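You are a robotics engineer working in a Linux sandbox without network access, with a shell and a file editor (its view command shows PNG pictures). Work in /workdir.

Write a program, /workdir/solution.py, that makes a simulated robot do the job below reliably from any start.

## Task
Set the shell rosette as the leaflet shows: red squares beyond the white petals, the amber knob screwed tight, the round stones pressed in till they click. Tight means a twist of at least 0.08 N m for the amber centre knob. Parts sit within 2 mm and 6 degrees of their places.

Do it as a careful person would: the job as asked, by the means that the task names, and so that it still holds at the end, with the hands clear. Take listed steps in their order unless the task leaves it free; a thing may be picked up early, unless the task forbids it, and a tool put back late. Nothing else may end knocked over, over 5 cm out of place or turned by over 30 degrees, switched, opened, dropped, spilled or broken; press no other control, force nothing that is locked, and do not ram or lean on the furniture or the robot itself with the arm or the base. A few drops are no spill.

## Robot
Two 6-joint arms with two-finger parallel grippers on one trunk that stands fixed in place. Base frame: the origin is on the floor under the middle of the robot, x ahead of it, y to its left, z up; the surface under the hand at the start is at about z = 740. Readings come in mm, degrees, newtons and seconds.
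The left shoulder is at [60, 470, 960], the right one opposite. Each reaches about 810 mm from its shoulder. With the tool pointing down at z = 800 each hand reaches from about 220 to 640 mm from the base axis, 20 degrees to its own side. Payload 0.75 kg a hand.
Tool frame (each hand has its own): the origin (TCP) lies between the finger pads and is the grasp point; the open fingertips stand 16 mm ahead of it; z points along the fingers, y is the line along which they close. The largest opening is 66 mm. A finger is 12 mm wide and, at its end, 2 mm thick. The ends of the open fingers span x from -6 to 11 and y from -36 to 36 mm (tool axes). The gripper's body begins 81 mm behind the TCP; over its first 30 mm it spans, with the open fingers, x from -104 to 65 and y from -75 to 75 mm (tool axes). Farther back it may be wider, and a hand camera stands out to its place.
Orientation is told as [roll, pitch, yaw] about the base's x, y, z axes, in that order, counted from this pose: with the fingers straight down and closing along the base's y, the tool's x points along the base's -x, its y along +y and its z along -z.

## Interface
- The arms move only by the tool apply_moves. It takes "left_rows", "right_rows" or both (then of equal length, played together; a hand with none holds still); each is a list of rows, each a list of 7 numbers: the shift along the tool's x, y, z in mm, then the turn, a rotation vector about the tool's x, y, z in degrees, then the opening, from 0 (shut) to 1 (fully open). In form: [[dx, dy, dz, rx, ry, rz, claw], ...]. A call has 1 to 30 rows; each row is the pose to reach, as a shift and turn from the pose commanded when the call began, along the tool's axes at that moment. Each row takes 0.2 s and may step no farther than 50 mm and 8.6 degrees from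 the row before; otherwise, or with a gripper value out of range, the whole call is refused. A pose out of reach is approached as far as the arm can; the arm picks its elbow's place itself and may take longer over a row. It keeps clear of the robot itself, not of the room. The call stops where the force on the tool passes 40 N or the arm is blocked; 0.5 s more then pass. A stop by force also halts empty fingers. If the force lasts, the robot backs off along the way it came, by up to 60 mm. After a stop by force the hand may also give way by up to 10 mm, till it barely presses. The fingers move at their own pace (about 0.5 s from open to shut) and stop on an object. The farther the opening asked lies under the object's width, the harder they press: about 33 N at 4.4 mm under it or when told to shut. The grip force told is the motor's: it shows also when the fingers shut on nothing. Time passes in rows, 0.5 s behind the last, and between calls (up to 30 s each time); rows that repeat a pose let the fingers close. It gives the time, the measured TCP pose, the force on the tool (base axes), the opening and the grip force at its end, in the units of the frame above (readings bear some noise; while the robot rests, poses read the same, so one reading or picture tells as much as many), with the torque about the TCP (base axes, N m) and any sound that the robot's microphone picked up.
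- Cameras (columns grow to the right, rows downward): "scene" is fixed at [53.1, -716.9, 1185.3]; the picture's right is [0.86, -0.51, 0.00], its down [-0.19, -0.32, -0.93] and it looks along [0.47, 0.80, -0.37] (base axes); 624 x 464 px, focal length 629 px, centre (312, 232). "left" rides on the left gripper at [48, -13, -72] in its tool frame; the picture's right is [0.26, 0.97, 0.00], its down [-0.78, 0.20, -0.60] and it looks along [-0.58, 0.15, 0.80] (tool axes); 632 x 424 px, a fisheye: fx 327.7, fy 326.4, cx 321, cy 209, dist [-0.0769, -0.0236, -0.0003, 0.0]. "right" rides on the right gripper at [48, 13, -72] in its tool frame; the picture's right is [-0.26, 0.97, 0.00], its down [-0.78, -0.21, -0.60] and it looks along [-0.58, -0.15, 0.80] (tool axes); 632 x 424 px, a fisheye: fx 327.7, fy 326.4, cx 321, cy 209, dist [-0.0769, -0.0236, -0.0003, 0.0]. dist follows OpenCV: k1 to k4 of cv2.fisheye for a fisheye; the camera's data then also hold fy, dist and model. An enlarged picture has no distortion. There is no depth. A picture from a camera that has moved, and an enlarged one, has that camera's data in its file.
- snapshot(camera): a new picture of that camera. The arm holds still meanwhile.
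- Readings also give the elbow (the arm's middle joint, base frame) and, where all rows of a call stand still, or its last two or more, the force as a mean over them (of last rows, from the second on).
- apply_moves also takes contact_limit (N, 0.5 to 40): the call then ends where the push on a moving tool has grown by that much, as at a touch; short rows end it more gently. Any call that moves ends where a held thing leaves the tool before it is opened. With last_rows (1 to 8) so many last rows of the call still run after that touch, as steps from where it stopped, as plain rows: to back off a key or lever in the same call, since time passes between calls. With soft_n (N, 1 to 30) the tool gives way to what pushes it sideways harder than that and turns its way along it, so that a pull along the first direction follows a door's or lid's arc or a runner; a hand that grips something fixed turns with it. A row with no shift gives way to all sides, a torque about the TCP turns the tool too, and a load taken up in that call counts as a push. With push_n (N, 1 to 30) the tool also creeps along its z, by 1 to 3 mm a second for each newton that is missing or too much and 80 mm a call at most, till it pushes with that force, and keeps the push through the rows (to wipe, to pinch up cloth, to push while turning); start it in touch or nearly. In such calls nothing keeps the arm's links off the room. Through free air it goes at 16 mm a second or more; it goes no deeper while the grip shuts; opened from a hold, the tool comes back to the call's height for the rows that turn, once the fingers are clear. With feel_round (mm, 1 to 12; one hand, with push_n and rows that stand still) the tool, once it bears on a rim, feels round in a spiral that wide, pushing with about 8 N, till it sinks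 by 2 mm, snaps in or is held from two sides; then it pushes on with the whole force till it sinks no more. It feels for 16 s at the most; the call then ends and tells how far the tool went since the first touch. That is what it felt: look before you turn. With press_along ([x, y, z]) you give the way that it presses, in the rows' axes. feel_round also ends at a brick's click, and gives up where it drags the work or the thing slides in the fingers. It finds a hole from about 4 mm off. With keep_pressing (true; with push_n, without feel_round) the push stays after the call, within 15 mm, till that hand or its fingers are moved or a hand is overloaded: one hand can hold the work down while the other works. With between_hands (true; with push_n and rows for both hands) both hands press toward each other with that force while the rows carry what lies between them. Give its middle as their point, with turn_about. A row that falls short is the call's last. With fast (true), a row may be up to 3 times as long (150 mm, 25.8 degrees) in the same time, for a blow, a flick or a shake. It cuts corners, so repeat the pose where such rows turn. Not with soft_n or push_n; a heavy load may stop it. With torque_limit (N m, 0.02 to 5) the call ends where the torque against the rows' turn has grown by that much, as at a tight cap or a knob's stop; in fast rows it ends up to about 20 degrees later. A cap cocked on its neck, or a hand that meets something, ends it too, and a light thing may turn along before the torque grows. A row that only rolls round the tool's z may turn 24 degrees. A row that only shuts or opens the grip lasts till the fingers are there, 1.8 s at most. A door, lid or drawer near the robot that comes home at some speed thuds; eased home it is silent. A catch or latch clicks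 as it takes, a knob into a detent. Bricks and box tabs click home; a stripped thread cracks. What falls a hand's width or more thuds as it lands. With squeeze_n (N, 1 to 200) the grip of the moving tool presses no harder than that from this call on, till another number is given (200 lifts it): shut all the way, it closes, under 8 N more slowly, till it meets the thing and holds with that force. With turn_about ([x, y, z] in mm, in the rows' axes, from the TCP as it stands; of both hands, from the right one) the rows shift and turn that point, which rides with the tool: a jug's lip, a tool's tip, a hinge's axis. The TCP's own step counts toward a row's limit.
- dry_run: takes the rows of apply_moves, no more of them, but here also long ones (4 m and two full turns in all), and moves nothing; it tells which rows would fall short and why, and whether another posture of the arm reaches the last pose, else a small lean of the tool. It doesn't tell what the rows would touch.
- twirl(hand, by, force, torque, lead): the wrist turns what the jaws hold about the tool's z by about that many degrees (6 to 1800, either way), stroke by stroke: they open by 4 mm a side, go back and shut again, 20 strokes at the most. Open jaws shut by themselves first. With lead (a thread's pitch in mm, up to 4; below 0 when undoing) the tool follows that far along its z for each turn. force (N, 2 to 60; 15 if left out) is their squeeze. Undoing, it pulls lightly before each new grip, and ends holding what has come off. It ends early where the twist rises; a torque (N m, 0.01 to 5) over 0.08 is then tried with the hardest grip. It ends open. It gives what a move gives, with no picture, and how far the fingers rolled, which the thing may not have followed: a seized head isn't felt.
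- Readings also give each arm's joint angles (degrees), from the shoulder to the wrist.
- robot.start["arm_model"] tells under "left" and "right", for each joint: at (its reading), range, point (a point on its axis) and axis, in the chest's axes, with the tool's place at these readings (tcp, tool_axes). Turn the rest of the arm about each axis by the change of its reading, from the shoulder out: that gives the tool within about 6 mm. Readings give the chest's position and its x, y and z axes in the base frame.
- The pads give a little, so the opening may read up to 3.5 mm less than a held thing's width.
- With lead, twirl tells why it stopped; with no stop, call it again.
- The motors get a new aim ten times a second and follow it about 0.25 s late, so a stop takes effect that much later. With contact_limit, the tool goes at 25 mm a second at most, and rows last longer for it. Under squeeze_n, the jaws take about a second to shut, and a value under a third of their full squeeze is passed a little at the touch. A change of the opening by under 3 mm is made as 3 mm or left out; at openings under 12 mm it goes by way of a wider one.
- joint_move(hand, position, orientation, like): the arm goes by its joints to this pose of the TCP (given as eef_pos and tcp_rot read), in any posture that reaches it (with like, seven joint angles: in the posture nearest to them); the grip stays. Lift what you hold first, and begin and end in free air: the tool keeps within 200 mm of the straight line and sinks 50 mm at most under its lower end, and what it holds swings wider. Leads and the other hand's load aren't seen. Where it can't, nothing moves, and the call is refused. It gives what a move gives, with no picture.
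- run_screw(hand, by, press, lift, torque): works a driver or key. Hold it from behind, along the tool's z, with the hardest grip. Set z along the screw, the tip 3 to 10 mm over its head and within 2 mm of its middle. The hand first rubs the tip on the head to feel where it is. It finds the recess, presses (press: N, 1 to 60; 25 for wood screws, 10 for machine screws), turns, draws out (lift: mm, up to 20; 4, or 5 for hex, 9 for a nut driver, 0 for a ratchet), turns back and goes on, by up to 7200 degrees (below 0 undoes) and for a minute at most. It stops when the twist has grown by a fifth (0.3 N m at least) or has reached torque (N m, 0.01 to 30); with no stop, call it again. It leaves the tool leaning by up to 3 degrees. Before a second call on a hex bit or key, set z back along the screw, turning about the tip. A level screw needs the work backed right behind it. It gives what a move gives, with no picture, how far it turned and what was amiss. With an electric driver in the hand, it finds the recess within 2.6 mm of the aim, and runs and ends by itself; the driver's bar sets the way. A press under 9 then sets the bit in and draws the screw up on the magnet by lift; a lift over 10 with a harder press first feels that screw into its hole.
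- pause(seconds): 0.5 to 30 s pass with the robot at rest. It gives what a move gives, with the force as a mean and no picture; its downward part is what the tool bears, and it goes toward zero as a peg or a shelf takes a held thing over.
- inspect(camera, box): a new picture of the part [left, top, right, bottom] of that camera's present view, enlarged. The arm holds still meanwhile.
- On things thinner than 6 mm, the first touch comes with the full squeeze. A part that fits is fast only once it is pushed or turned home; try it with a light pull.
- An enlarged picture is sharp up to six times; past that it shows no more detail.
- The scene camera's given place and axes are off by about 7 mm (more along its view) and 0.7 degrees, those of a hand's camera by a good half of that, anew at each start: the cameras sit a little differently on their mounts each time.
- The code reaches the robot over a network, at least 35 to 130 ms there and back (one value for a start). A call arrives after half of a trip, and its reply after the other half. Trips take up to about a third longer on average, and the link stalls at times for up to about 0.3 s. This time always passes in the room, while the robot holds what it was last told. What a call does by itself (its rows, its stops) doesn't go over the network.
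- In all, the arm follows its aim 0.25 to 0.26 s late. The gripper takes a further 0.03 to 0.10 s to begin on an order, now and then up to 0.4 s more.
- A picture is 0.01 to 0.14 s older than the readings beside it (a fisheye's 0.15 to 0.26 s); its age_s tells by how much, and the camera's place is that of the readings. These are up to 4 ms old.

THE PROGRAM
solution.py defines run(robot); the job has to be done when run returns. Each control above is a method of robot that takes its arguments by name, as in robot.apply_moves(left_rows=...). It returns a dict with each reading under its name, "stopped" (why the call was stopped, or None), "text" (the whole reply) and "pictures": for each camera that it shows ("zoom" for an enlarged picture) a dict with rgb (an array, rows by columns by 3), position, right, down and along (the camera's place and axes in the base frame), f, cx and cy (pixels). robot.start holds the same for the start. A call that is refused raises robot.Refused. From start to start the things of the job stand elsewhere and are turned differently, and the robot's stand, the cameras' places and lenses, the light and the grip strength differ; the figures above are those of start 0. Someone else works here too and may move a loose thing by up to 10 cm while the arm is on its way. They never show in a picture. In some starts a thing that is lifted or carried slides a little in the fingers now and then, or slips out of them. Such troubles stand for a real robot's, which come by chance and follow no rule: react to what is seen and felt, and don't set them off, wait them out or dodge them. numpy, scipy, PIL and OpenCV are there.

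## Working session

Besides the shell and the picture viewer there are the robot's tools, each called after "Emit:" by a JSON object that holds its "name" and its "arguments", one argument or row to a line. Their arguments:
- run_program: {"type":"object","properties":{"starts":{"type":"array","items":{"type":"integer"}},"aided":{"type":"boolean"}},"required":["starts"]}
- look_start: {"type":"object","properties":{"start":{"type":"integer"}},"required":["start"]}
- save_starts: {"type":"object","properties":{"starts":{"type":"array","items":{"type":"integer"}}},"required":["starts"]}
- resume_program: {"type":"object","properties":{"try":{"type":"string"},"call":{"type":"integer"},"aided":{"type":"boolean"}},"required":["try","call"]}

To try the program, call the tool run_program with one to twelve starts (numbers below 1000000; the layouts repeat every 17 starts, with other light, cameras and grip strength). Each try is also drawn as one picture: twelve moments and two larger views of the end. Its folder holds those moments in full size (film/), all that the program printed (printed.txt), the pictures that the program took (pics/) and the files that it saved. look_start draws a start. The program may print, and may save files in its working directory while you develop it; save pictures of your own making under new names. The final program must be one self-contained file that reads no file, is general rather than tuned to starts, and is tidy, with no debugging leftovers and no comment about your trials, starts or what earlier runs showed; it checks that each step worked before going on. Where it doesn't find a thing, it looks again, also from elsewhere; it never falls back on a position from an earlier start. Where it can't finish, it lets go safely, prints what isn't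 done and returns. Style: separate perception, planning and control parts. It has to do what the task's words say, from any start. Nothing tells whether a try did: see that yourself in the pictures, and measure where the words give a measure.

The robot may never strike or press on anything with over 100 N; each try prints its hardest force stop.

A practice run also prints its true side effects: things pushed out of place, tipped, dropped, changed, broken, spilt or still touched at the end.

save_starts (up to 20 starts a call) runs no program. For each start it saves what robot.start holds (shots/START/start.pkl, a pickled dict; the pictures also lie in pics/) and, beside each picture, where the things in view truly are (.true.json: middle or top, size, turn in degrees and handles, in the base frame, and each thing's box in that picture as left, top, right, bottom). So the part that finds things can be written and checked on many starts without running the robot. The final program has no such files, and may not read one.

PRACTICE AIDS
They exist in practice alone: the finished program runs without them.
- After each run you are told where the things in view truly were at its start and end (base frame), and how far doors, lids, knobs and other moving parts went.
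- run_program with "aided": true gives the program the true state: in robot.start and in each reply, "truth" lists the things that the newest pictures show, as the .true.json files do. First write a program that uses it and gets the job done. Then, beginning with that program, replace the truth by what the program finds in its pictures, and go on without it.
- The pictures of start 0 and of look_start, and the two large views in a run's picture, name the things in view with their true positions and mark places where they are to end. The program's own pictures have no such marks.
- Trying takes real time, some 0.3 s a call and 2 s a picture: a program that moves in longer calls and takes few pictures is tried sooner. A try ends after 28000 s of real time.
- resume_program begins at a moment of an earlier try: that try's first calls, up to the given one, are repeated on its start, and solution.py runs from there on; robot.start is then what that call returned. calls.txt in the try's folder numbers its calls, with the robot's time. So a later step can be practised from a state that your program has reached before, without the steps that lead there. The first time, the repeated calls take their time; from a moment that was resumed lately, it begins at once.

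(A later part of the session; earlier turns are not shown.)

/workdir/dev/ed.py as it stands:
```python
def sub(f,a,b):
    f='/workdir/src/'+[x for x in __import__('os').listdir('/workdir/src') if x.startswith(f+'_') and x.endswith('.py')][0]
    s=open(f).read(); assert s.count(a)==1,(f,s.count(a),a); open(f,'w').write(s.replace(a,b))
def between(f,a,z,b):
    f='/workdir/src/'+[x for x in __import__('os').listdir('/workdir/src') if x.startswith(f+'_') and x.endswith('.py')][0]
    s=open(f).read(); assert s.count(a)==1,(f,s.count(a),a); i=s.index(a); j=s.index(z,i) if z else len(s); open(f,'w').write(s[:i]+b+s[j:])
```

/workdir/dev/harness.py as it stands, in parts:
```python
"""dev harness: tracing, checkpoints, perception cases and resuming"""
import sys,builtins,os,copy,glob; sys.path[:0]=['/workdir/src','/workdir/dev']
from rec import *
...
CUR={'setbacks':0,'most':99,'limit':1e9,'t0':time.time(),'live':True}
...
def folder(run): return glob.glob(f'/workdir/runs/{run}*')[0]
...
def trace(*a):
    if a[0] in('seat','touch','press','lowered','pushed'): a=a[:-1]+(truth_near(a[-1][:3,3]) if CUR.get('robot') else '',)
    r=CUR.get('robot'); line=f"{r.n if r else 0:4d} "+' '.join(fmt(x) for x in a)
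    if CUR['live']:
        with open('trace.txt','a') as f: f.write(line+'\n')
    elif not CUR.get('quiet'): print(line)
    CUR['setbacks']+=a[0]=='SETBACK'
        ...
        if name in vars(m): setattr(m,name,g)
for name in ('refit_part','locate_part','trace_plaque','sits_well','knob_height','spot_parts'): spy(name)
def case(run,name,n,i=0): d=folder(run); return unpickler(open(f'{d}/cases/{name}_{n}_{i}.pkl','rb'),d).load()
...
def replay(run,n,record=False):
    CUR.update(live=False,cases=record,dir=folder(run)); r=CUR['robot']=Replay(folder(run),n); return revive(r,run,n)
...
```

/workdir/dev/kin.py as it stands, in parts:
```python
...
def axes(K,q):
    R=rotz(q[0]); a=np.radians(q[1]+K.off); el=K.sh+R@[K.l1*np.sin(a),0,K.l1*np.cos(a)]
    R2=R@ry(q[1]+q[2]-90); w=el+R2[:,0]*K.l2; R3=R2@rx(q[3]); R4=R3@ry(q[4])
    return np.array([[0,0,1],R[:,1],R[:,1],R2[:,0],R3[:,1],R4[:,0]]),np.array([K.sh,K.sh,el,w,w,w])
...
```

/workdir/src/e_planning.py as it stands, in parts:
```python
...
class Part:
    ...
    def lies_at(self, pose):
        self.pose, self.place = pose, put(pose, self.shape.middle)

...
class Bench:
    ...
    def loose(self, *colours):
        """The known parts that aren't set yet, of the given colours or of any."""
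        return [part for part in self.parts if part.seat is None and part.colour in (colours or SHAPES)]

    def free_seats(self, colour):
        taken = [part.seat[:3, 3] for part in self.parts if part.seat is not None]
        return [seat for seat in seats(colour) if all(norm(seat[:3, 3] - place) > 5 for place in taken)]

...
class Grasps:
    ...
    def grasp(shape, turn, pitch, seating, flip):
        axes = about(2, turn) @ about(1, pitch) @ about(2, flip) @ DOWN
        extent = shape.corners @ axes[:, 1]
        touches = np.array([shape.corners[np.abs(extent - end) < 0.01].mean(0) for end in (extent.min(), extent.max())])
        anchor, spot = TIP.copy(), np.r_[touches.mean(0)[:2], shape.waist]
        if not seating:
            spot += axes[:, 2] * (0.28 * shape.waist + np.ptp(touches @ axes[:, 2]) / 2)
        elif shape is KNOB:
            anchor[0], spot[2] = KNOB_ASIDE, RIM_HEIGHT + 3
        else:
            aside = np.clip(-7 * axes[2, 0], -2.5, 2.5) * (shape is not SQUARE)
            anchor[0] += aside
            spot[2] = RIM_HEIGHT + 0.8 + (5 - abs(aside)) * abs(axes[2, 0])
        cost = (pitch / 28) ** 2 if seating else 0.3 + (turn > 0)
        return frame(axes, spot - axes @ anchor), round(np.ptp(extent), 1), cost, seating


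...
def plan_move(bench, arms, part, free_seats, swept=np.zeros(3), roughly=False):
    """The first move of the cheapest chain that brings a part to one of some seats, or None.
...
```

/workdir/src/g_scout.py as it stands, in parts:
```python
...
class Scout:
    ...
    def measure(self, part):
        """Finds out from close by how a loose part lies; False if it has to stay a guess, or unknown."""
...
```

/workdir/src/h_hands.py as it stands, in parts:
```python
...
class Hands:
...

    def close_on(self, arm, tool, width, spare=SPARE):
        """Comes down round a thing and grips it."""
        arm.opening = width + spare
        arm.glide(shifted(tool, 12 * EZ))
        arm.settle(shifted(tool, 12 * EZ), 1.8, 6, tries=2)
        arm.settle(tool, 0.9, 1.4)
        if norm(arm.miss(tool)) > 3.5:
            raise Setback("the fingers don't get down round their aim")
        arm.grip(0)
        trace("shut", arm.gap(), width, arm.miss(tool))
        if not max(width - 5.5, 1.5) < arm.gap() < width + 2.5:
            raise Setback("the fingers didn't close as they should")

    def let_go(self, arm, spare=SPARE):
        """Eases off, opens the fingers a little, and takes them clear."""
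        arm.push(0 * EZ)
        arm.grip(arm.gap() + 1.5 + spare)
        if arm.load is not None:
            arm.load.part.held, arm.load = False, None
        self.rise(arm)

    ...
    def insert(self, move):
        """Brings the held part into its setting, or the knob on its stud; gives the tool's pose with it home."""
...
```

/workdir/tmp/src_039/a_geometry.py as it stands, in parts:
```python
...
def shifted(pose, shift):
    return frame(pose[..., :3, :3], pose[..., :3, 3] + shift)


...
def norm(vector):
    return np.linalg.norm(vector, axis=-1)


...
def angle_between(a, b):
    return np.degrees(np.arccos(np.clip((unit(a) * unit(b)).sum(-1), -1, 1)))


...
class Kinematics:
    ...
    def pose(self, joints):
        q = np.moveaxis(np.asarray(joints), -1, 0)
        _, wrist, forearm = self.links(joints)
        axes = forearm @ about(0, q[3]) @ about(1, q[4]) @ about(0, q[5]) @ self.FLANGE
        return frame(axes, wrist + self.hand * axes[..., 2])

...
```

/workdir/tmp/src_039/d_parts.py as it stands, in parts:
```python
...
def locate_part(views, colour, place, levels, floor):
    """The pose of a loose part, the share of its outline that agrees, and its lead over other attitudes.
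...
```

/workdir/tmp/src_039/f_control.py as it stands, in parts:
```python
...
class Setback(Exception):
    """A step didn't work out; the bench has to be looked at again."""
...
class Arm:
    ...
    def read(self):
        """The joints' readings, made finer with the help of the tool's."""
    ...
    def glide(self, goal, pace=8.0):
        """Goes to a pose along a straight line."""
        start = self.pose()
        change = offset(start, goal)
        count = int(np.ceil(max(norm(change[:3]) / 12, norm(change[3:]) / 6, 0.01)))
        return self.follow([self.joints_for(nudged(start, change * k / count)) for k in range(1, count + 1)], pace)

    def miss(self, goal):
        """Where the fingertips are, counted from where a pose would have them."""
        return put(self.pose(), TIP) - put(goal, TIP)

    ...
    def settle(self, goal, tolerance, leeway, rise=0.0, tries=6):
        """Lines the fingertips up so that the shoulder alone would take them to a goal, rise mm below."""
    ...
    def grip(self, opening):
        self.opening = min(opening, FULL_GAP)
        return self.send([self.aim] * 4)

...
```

```bash
cd /workdir && awk '$1>=90 && $1<=200' runs/041_start93/trace.txt | grep -v "stock\|sync" | cut -c1-150 | head -60; grep "stock amber" runs/041_start93/trace.txt
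```

```text
  98 found plaque [0.5 -0.3 0.0 0.0 0.0 0.0]
  98 tie left [0.5 -0.3 -0.2 -0.1 -0.1 0.0]
  98 station [-32.0 32.0 0.0]
  98 ==== drag [-32.0 32.0 0.0] left 10.00
 100 plaque [-0.0 0.5 -0.3 0.0 -0.1 -0.1]
 101 settled 0 [0.2 1.2 0.0] -3.02
 102 settled 1 [-0.5 0.3 0.0] 1.27
 103 shut 5.20 6 [-0.2 -0.1 1.0]
 105 dragged [-0.3 -0.7 0.9] 5.20 [-1.7 2.4 -3.2]
 110 plaque [0.8 -0.7 -0.0 -0.1 -0.0 0.2]
 110 ==== amber [315.2 -103.4 764.1] 0 1
 114 measure amber 1 0.67 0.30 [324.5 -102.4 753.8] [1.0 0.0 0.0] 0.02
 114 plan left False tilt 39.98 34.00
 118 pick refit [-0.4 -1.2 0.6 -0.0 0.0 -1.1] 0.62
 119 settled 0 [-0.1 1.2 0.0] 0.10
 122 settled 3 [0.7 -0.8 0.0] 0.67
 123 shut 26.50 27.80 [1.2 -0.6 3.2]
 124 !! thud stopped in row 7 (left hand): the held thing left the tool; the commanded pose is now the 
 124 SETBACK the amber knob slipped from the fingers
 131 found plaque [17.1 -65.6 0.0 0.0 0.0 0.4]
 154 ==== amber [519.9 -4.0 786.1] 0 1
 156 measure amber 1 0.45 0.00 [518.0 8.7 783.1] [1.0 -0.0 -0.0] 0.00
 159 measure amber 2 0.25 0.06 [535.0 -7.2 783.8] [1.0 -0.0 0.0] 0.00
 161 measure amber 1 0.22 0.03 [521.2 2.9 801.1] [0.0 -0.0 -1.0] 0.01
 164 measure amber 1 0.32 0.04 [538.9 1.2 770.2] [0.0 -0.0 1.0] 0.00
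 164 plan left False tilt 30.00 30.00
 167 pick refit [0.1 -0.7 0.2 0.0 -0.0 -1.9] 0.18
 167 SETBACK the amber knob doesn't lie as it was seen
 169 found plaque [-1.2 0.7 0.0 0.0 0.0 0.2]
 169 ==== amber [529.1 1.7 783.1] 1 1
 171 measure amber 1 0.34 0.07 [525.5 14.8 783.4] [1.0 -0.0 0.0] 0.00
 174 measure amber 2 0.30 0.12 [540.1 -14.7 767.6] [1.0 -0.0 0.1] 8.43
 176 measure amber 2 0.18 0.00 [535.6 5.9 770.9] [0.0 0.0 1.0] 0.00
 179 measure amber 1 0.24 0.02 [524.0 11.3 784.3] [1.0 -0.0 0.0] 0.00
 179 SETBACK it isn't clear how the amber knob lies
 181 found plaque [1.5 -1.5 0.0 0.0 0.0 -0.1]
 181 ==== amber [524.9 -5.1 783.1] 2 1
 183 measure amber 1 0.22 0.02 [484.5 -4.0 855.3] [0.6 0.0 -0.8] 36.04
 186 measure amber 1 0.25 0.02 [551.4 28.5 820.1] [1.0 -0.0 0.2] 13.71
 188 measure amber 1 0.48 0.14 [532.2 4.0 769.4] [0.0 -0.0 1.0] 0.01
 188 ==== amber [532.2 4.0 782.6] 3 1
 191 measure amber 1 0.42 0.07 [523.4 -0.2 770.4] [0.0 0.0 1.0] 0.00
 194 measure amber 2 0.29 0.10 [540.6 -12.8 768.0] [1.0 0.0 0.2] 11.43
 196 measure amber 1 0.26 0.01 [530.6 19.8 783.7] [1.0 -0.0 -0.0] 0.00
 199 measure amber 1 0.21 0.02 [515.6 -9.5 800.4] [0.0 0.0 -1.0] 0.00
 199 SETBACK it isn't clear how the amber knob lies
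  98 stock amber [315.2 -103.4 764.1]
 154 stock amber [519.9 -4.0 786.1]
 247 stock amber [516.0 82.2 786.1]
 314 stock amber [575.9 59.5 786.1]
 401 stock amber [515.4 -5.0 786.1]
```

View /workdir/runs/041_start93/film.png

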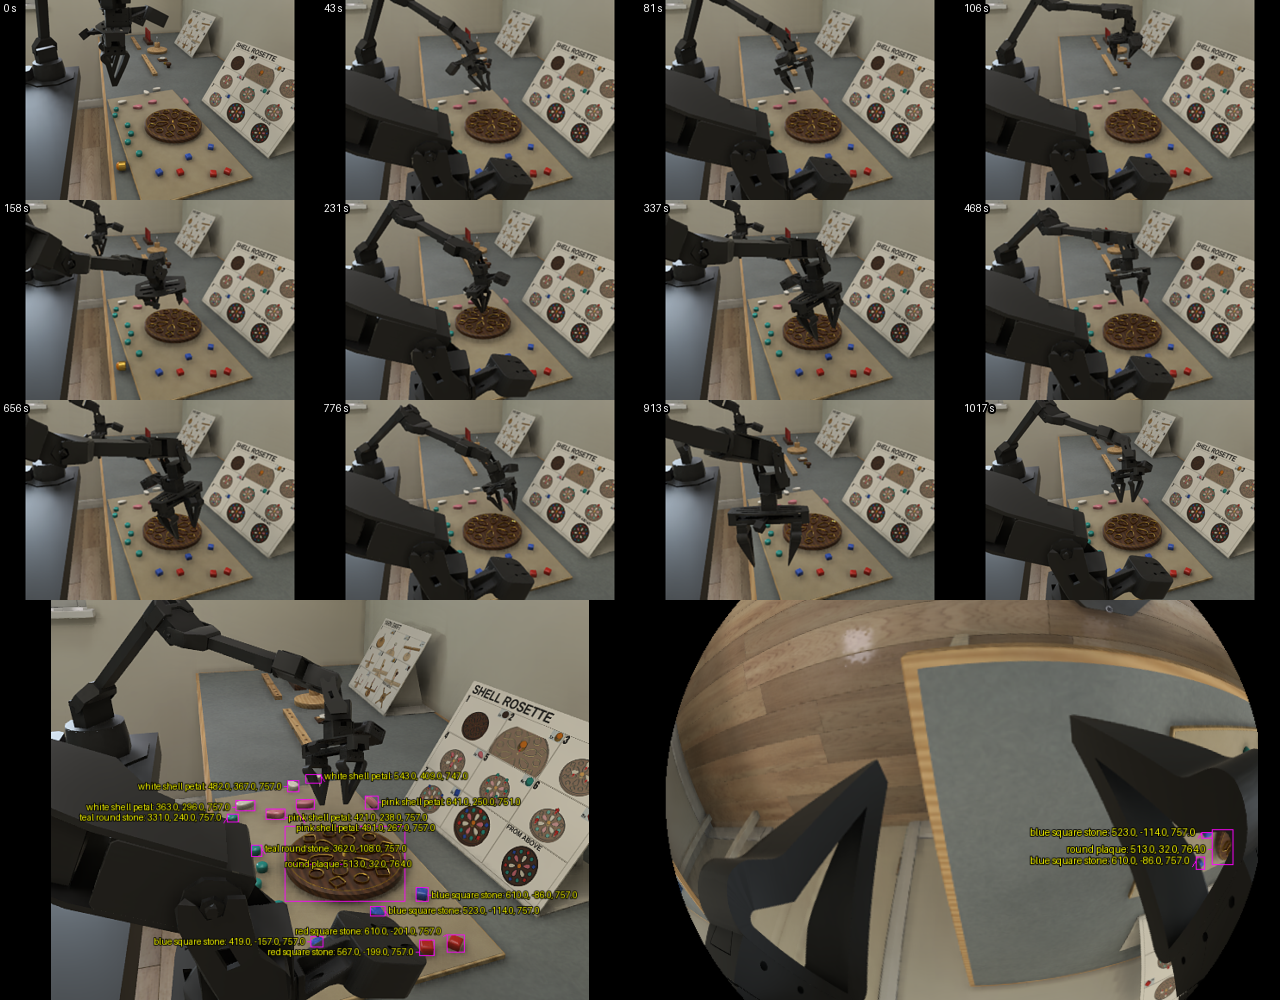

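```bash
cd /workdir && cat > /tmp/q.py <<'E'
import glob,numpy as np
rows=[]
for d in sorted(glob.glob('runs/03[4-9]*')+glob.glob('runs/04*')):
    try: lines=open(d+'/trace.txt').read().split('\n')
    except: continue
    for i,l in enumerate(lines):
        w=l.split()
        if len(w)>3 and w[1]=='shut' and i>4 and any('pick refit' in x for x in lines[i-4:i]):
            m=next(x for x in lines[i::-1] if ' measure ' in x and 'no patch' not in x); p=next(x for x in lines[i::-1] if ' plan ' in x).split()
            v=[float(x) for x in m.replace('[',' ').replace(']',' ').split()[3:]]
            z=float(l.split('[')[1].split(']')[0].split()[2]); pre=lines[i-1].split()[-1]
            slip=any('held thing left' in x for x in lines[i+1:i+3] if x and int(x.split()[0])<=int(w[0])+2)
            rows.append((d[5:],int(w[0]),m.split()[2],v[8] if len(v)>8 else 9,p[3],p[5],float(w[2]),float(w[3]),float(pre),z,slip,v[3:6]))
print(len(rows),sum(r[10] for r in rows))
for r in rows:
    if r[2]=='amber' and abs(r[3])<0.7 or r[9]-r[8]>1.8 or r[10]: print(*r)
E
python3 /tmp/q.py
```

```text
1396 12
036_start41 100 pink 1.0 False 0.01 20.5 22.4 0.22 0.0 True [507.6, 192.8, 750.8]
036_start41 439 pink 1.0 True 0.01 20.5 22.4 0.69 1.0 True [512.3, 252.1, 750.7]
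036_start50 183 amber -0.0 False 0.00 26.6 27.8 -0.02 -0.1 False [359.4, -245.9, 763.9]
036_start50 201 amber 0.0 False 39.99 26.9 27.8 0.9 0.5 False [475.0, -106.4, 764.2]
036_start51 112 amber 0.0 False 10.01 26.2 27.8 -0.77 -1.1 False [266.8, -157.5, 754.1]
036_start51 127 amber 0.0 False 40.00 26.2 27.8 -0.25 -0.7 False [305.7, -144.1, 764.0]
038_start50 183 amber 0.0 False 0.00 26.6 27.8 1.06 0.3 False [355.1, -245.2, 764.3]
038_start50 202 amber -0.0 False 40.00 26.6 27.8 -0.77 -0.6 False [474.4, -102.6, 764.0]
038_start51 112 amber -0.0 False 10.00 26.2 27.8 -0.47 -0.8 False [266.6, -157.7, 753.8]
038_start51 127 amber 0.0 False 40.00 26.2 27.8 0.83 0.0 False [306.4, -144.5, 764.0]
038_start59 118 amber 0.0 False 39.98 26.2 27.8 -1.42 -1.3 False [324.6, -102.0, 754.3]
038_start59 368 white 1.0 True 10.05 20.5 22.7 1.77 0.9 True [561.9, 355.3, 749.8]
039_start64 279 white 1.0 True 0.00 20.6 22.7 -0.42 -0.7 True [471.6, 282.4, 749.1]
039_start67 355 white 1.0 True 10.01 20.8 22.7 -1.28 1.5 False [603.1, 228.2, 751.4]
039_start68 116 amber -0.0 False 10.00 26.4 27.8 -0.12 -0.4 False [266.1, -157.3, 754.5]
039_start68 134 amber -0.0 False 40.00 26.4 27.8 0.69 0.9 False [305.9, -142.6, 763.2]
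039_start68 684 teal 1.0 True 20.00 19.4 20.9 1.22 3.1 False [304.2, -99.6, 749.5]
039_start69 493 pink 1.0 True 0.01 20.6 22.7 -0.64 -0.8 True [357.5, 186.3, 749.9]
039_start69 747 teal 1.0 True 20.00 19.4 20.9 -1.56 1.2 False [385.3, 255.8, 749.3]
039_start74 101 amber 0.9 False 2.07 26.4 27.8 0.37 0.6 True [270.9, -91.0, 745.4]
040_start75 774 blue 1.0 True 10.00 16.7 17.9 -1.08 1.0 False [561.5, -168.1, 750.8]
040_start76 127 amber -0.0 False 40.01 26.3 27.8 1.46 1.6 False [324.3, -103.2, 753.9]
040_start77 428 pink 1.0 True 0.00 20.7 22.7 1.16 1.0 True [546.3, 200.6, 750.7]
040_start78 122 amber 1.0 True 0.01 26.9 27.8 0.32 2.3 False [351.1, -1.6, 750.6]
040_start79 778 blue 1.0 True 20.00 16.7 17.9 -1.27 1.8 False [521.5, -66.4, 750.3]
040_start82 127 amber 1.0 False 0.05 26.4 27.8 1.38 1.1 True [343.8, -148.1, 750.0]
040_start84 192 amber 0.0 False 40.00 26.6 27.8 0.79 1.2 False [411.1, -138.4, 764.1]
040_start84 207 amber -0.0 False 40.00 26.6 27.8 0.08 -0.1 False [365.5, 242.6, 764.6]
040_start84 482 pink 1.0 True 30.01 20.7 22.7 -1.78 -1.2 True [636.5, 149.7, 751.6]
041_start85 115 amber 0.0 False 10.00 26.5 27.8 0.1 -0.2 False [267.3, -156.3, 754.0]
041_start85 130 amber 0.0 False 40.00 26.5 27.8 0.21 -0.2 False [306.3, -142.7, 764.1]
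041_start85 796 blue 1.0 True 20.00 17.0 17.9 -1.22 0.9 False [404.9, -166.0, 750.4]
041_start87 377 white 1.0 True 10.00 20.6 22.7 0.43 3.3 False [612.9, 326.5, 749.9]
041_start88 140 amber 1.0 True 0.00 26.7 27.8 0.47 0.8 True [340.1, -38.7, 750.5]
041_start91 336 white 1.0 True 0.00 20.6 22.7 -0.13 -0.4 True [478.6, 395.6, 748.2]
041_start93 123 amber 0.0 False 39.98 26.5 27.8 0.67 3.2 True [324.5, -102.4, 753.8]
```

```bash
cd /workdir && cat > /tmp/e.py <<'E'
import sys; sys.path.insert(0,'/workdir/dev')
from ed import *
sub('e','spot += axes[:, 2] * (0.28 * shape.waist + np.ptp(touches @ axes[:, 2]) / 2)','spot += axes[:, 2] * ((5 if shape is KNOB else 1.8) + np.ptp(touches @ axes[:, 2]) / 2)')
between('h','    def close_on(','    def let_go(','''    def close_on(self, arm, tool, width, spare=SPARE):
        """Comes down round a thing and grips it; a grip that turns out shallow is taken anew."""
        arm.opening = width + spare
        arm.glide(shifted(tool, 12 * EZ))
        arm.settle(shifted(tool, 12 * EZ), 1.8, 6, tries=2)
        for last in (False, True):
            arm.settle(tool, 0.9, 1.4)
            if norm(arm.miss(tool)) > 3.5:
                raise Setback("the fingers don't get down round their aim")
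            arm.grip(0)
            trace("shut", arm.gap(), width, arm.miss(tool))
            if not max(width - 5.5, 1.5) < arm.gap() < width + 2.5:
                raise Setback("the fingers didn't close as they should")
            if last or arm.miss(tool)[2] < 2.4:
                return
            arm.grip(width + spare)

''')
E
python3 /tmp/e.py; cat > /tmp/q.py <<'E'
import sys; sys.path.insert(0,'/workdir/dev')
from harness import *
globals().update({k:v for k,v in M.items() if not k.startswith('__')})
for run,n in (('041_start93',110),('041_start85',None),('040_start84',None),('040_start76',None),('040_start82',None)):
    ns=sorted(int(f[:-4]) for f in os.listdir(folder(run)+'/ck') if f[0].isdigit())
    lines=open(folder(run)+'/trace.txt').read().split('\n')
    for l in lines:
        if '==== amber' in l and int(l.split()[0]) in ns and int(l.split()[0])<215 and (n is None or int(l.split()[0])==n):
            job=replay(run,int(l.split()[0])); CUR['quiet']=True
            part=job.bench.loose('amber')[0]
            try: job.scout.measure(part)
            except BaseException as e: print('x',repr(e)[:80]); continue
            m=plan_move(job.bench,job.arms,part,job.bench.free_seats('amber'))
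            old=next(x for x in lines if ' plan ' in x and int(x.split()[0])>int(l.split()[0]))
            print(run,l.split()[0],'old',old.split()[2:],'new',None if m is None else (m.arm.name,m.seat is not None,angle_between((part.pose@m.grasp)[:3,2],-EZ).round(),None if m.drop is None else angle_between(m.drop[:3,2],-EZ).round()))
E
python3 /tmp/q.py
```

```text
x AssertionError((114, 'inspect', 'joint_move'))
x AssertionError((110, 'inspect', 'joint_move'))
x AssertionError((125, 'inspect', 'joint_move'))
x AssertionError((140, 'apply_moves', 'joint_move'))
x AssertionError((168, 'inspect', 'joint_move'))
x AssertionError((183, 'inspect', 'joint_move'))
x AssertionError((202, 'inspect', 'joint_move'))
x AssertionError((116, 'apply_moves', 'joint_move'))
x AssertionError((137, 'apply_moves', 'joint_move'))
x AssertionError((114, 'apply_moves', 'joint_move'))
x AssertionError((142, 'inspect', 'joint_move'))
x AssertionError((159, 'inspect', 'joint_move'))
```

```bash
cd /workdir && cat > /tmp/q.py <<'E'
import sys; sys.path.insert(0,'/workdir/dev')
from harness import *
globals().update({k:v for k,v in M.items() if not k.startswith('__')})
for run in ('041_start93','041_start85','040_start84','040_start76','040_start82'):
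    ns=sorted(int(f[:-4]) for f in os.listdir(folder(run)+'/ck') if f[0].isdigit())
    lines=open(folder(run)+'/trace.txt').read().split('\n')
    for l in lines:
        if '==== amber' in l and int(l.split()[0]) in ns and int(l.split()[0])<(215 if '93' not in run else 120):
            job=replay(run,int(l.split()[0])); CUR['quiet']=True
            part=job.bench.loose('amber')[0]
            old=next(x for x in lines if ' plan ' in x and int(x.split()[0])>int(l.split()[0]))
            a,k=case(run,'locate_part',int(old.split()[0])); part.lies_at(locate_part(*a,**k)[0])
            m=plan_move(job.bench,job.arms,part,job.bench.free_seats('amber'))
            print(run,l.split()[0],part.pose[2,2].round(1),'old',old.split()[2:],'new',None if m is None else (m.arm.name,m.seat is not None,angle_between((part.pose@m.grasp)[:3,2],-EZ).round(),None if m.drop is None else angle_between(m.drop[:3,2],-EZ).round()))
E
python3 /tmp/q.py
```

```text
041_start93 110 0.0 old ['left', 'False', 'tilt', '39.98', '34.00'] new ('left', False, np.float64(40.0), np.float64(34.0))
041_start85 106 0.0 old ['right', 'False', 'tilt', '10.00', '10.00'] new ('right', False, np.float64(10.0), np.float64(10.0))
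041_start85 123 0.0 old ['right', 'False', 'tilt', '40.00', '34.00'] new ('right', False, np.float64(30.0), np.float64(41.0))
041_start85 138 1.0 old ['left', 'True', 'tilt', '0.02', '0.00'] new ('left', True, np.float64(0.0), None)
040_start84 166 1.0 old ['right', 'False', 'tilt', '39.99', '41.00'] new ('right', False, np.float64(40.0), np.float64(41.0))
040_start84 181 0.0 old ['left', 'False', 'tilt', '40.00', '40.00'] new ('right', False, np.float64(42.0), np.float64(34.0))
040_start84 200 -0.0 old ['left', 'False', 'tilt', '40.00', '41.00'] new ('left', False, np.float64(40.0), np.float64(34.0))
040_start76 112 -0.0 old ['left', 'False', 'tilt', '40.01', '34.00'] new ('left', False, np.float64(40.0), np.float64(34.0))
040_start76 135 1.0 old ['left', 'True', 'tilt', '0.01', '0.00'] new ('left', True, np.float64(0.0), None)
040_start82 110 1.0 old ['right', 'False', 'tilt', '0.05', '0.00'] new ('right', False, np.float64(0.0), np.float64(0.0))
040_start82 140 1.0 old ['right', 'False', 'tilt', '0.01', '0.00'] new ('right', False, np.float64(0.0), np.float64(0.0))
040_start82 157 1.0 old ['left', 'True', 'tilt', '0.01', '0.00'] new ('left', True, np.float64(0.0), None)
```

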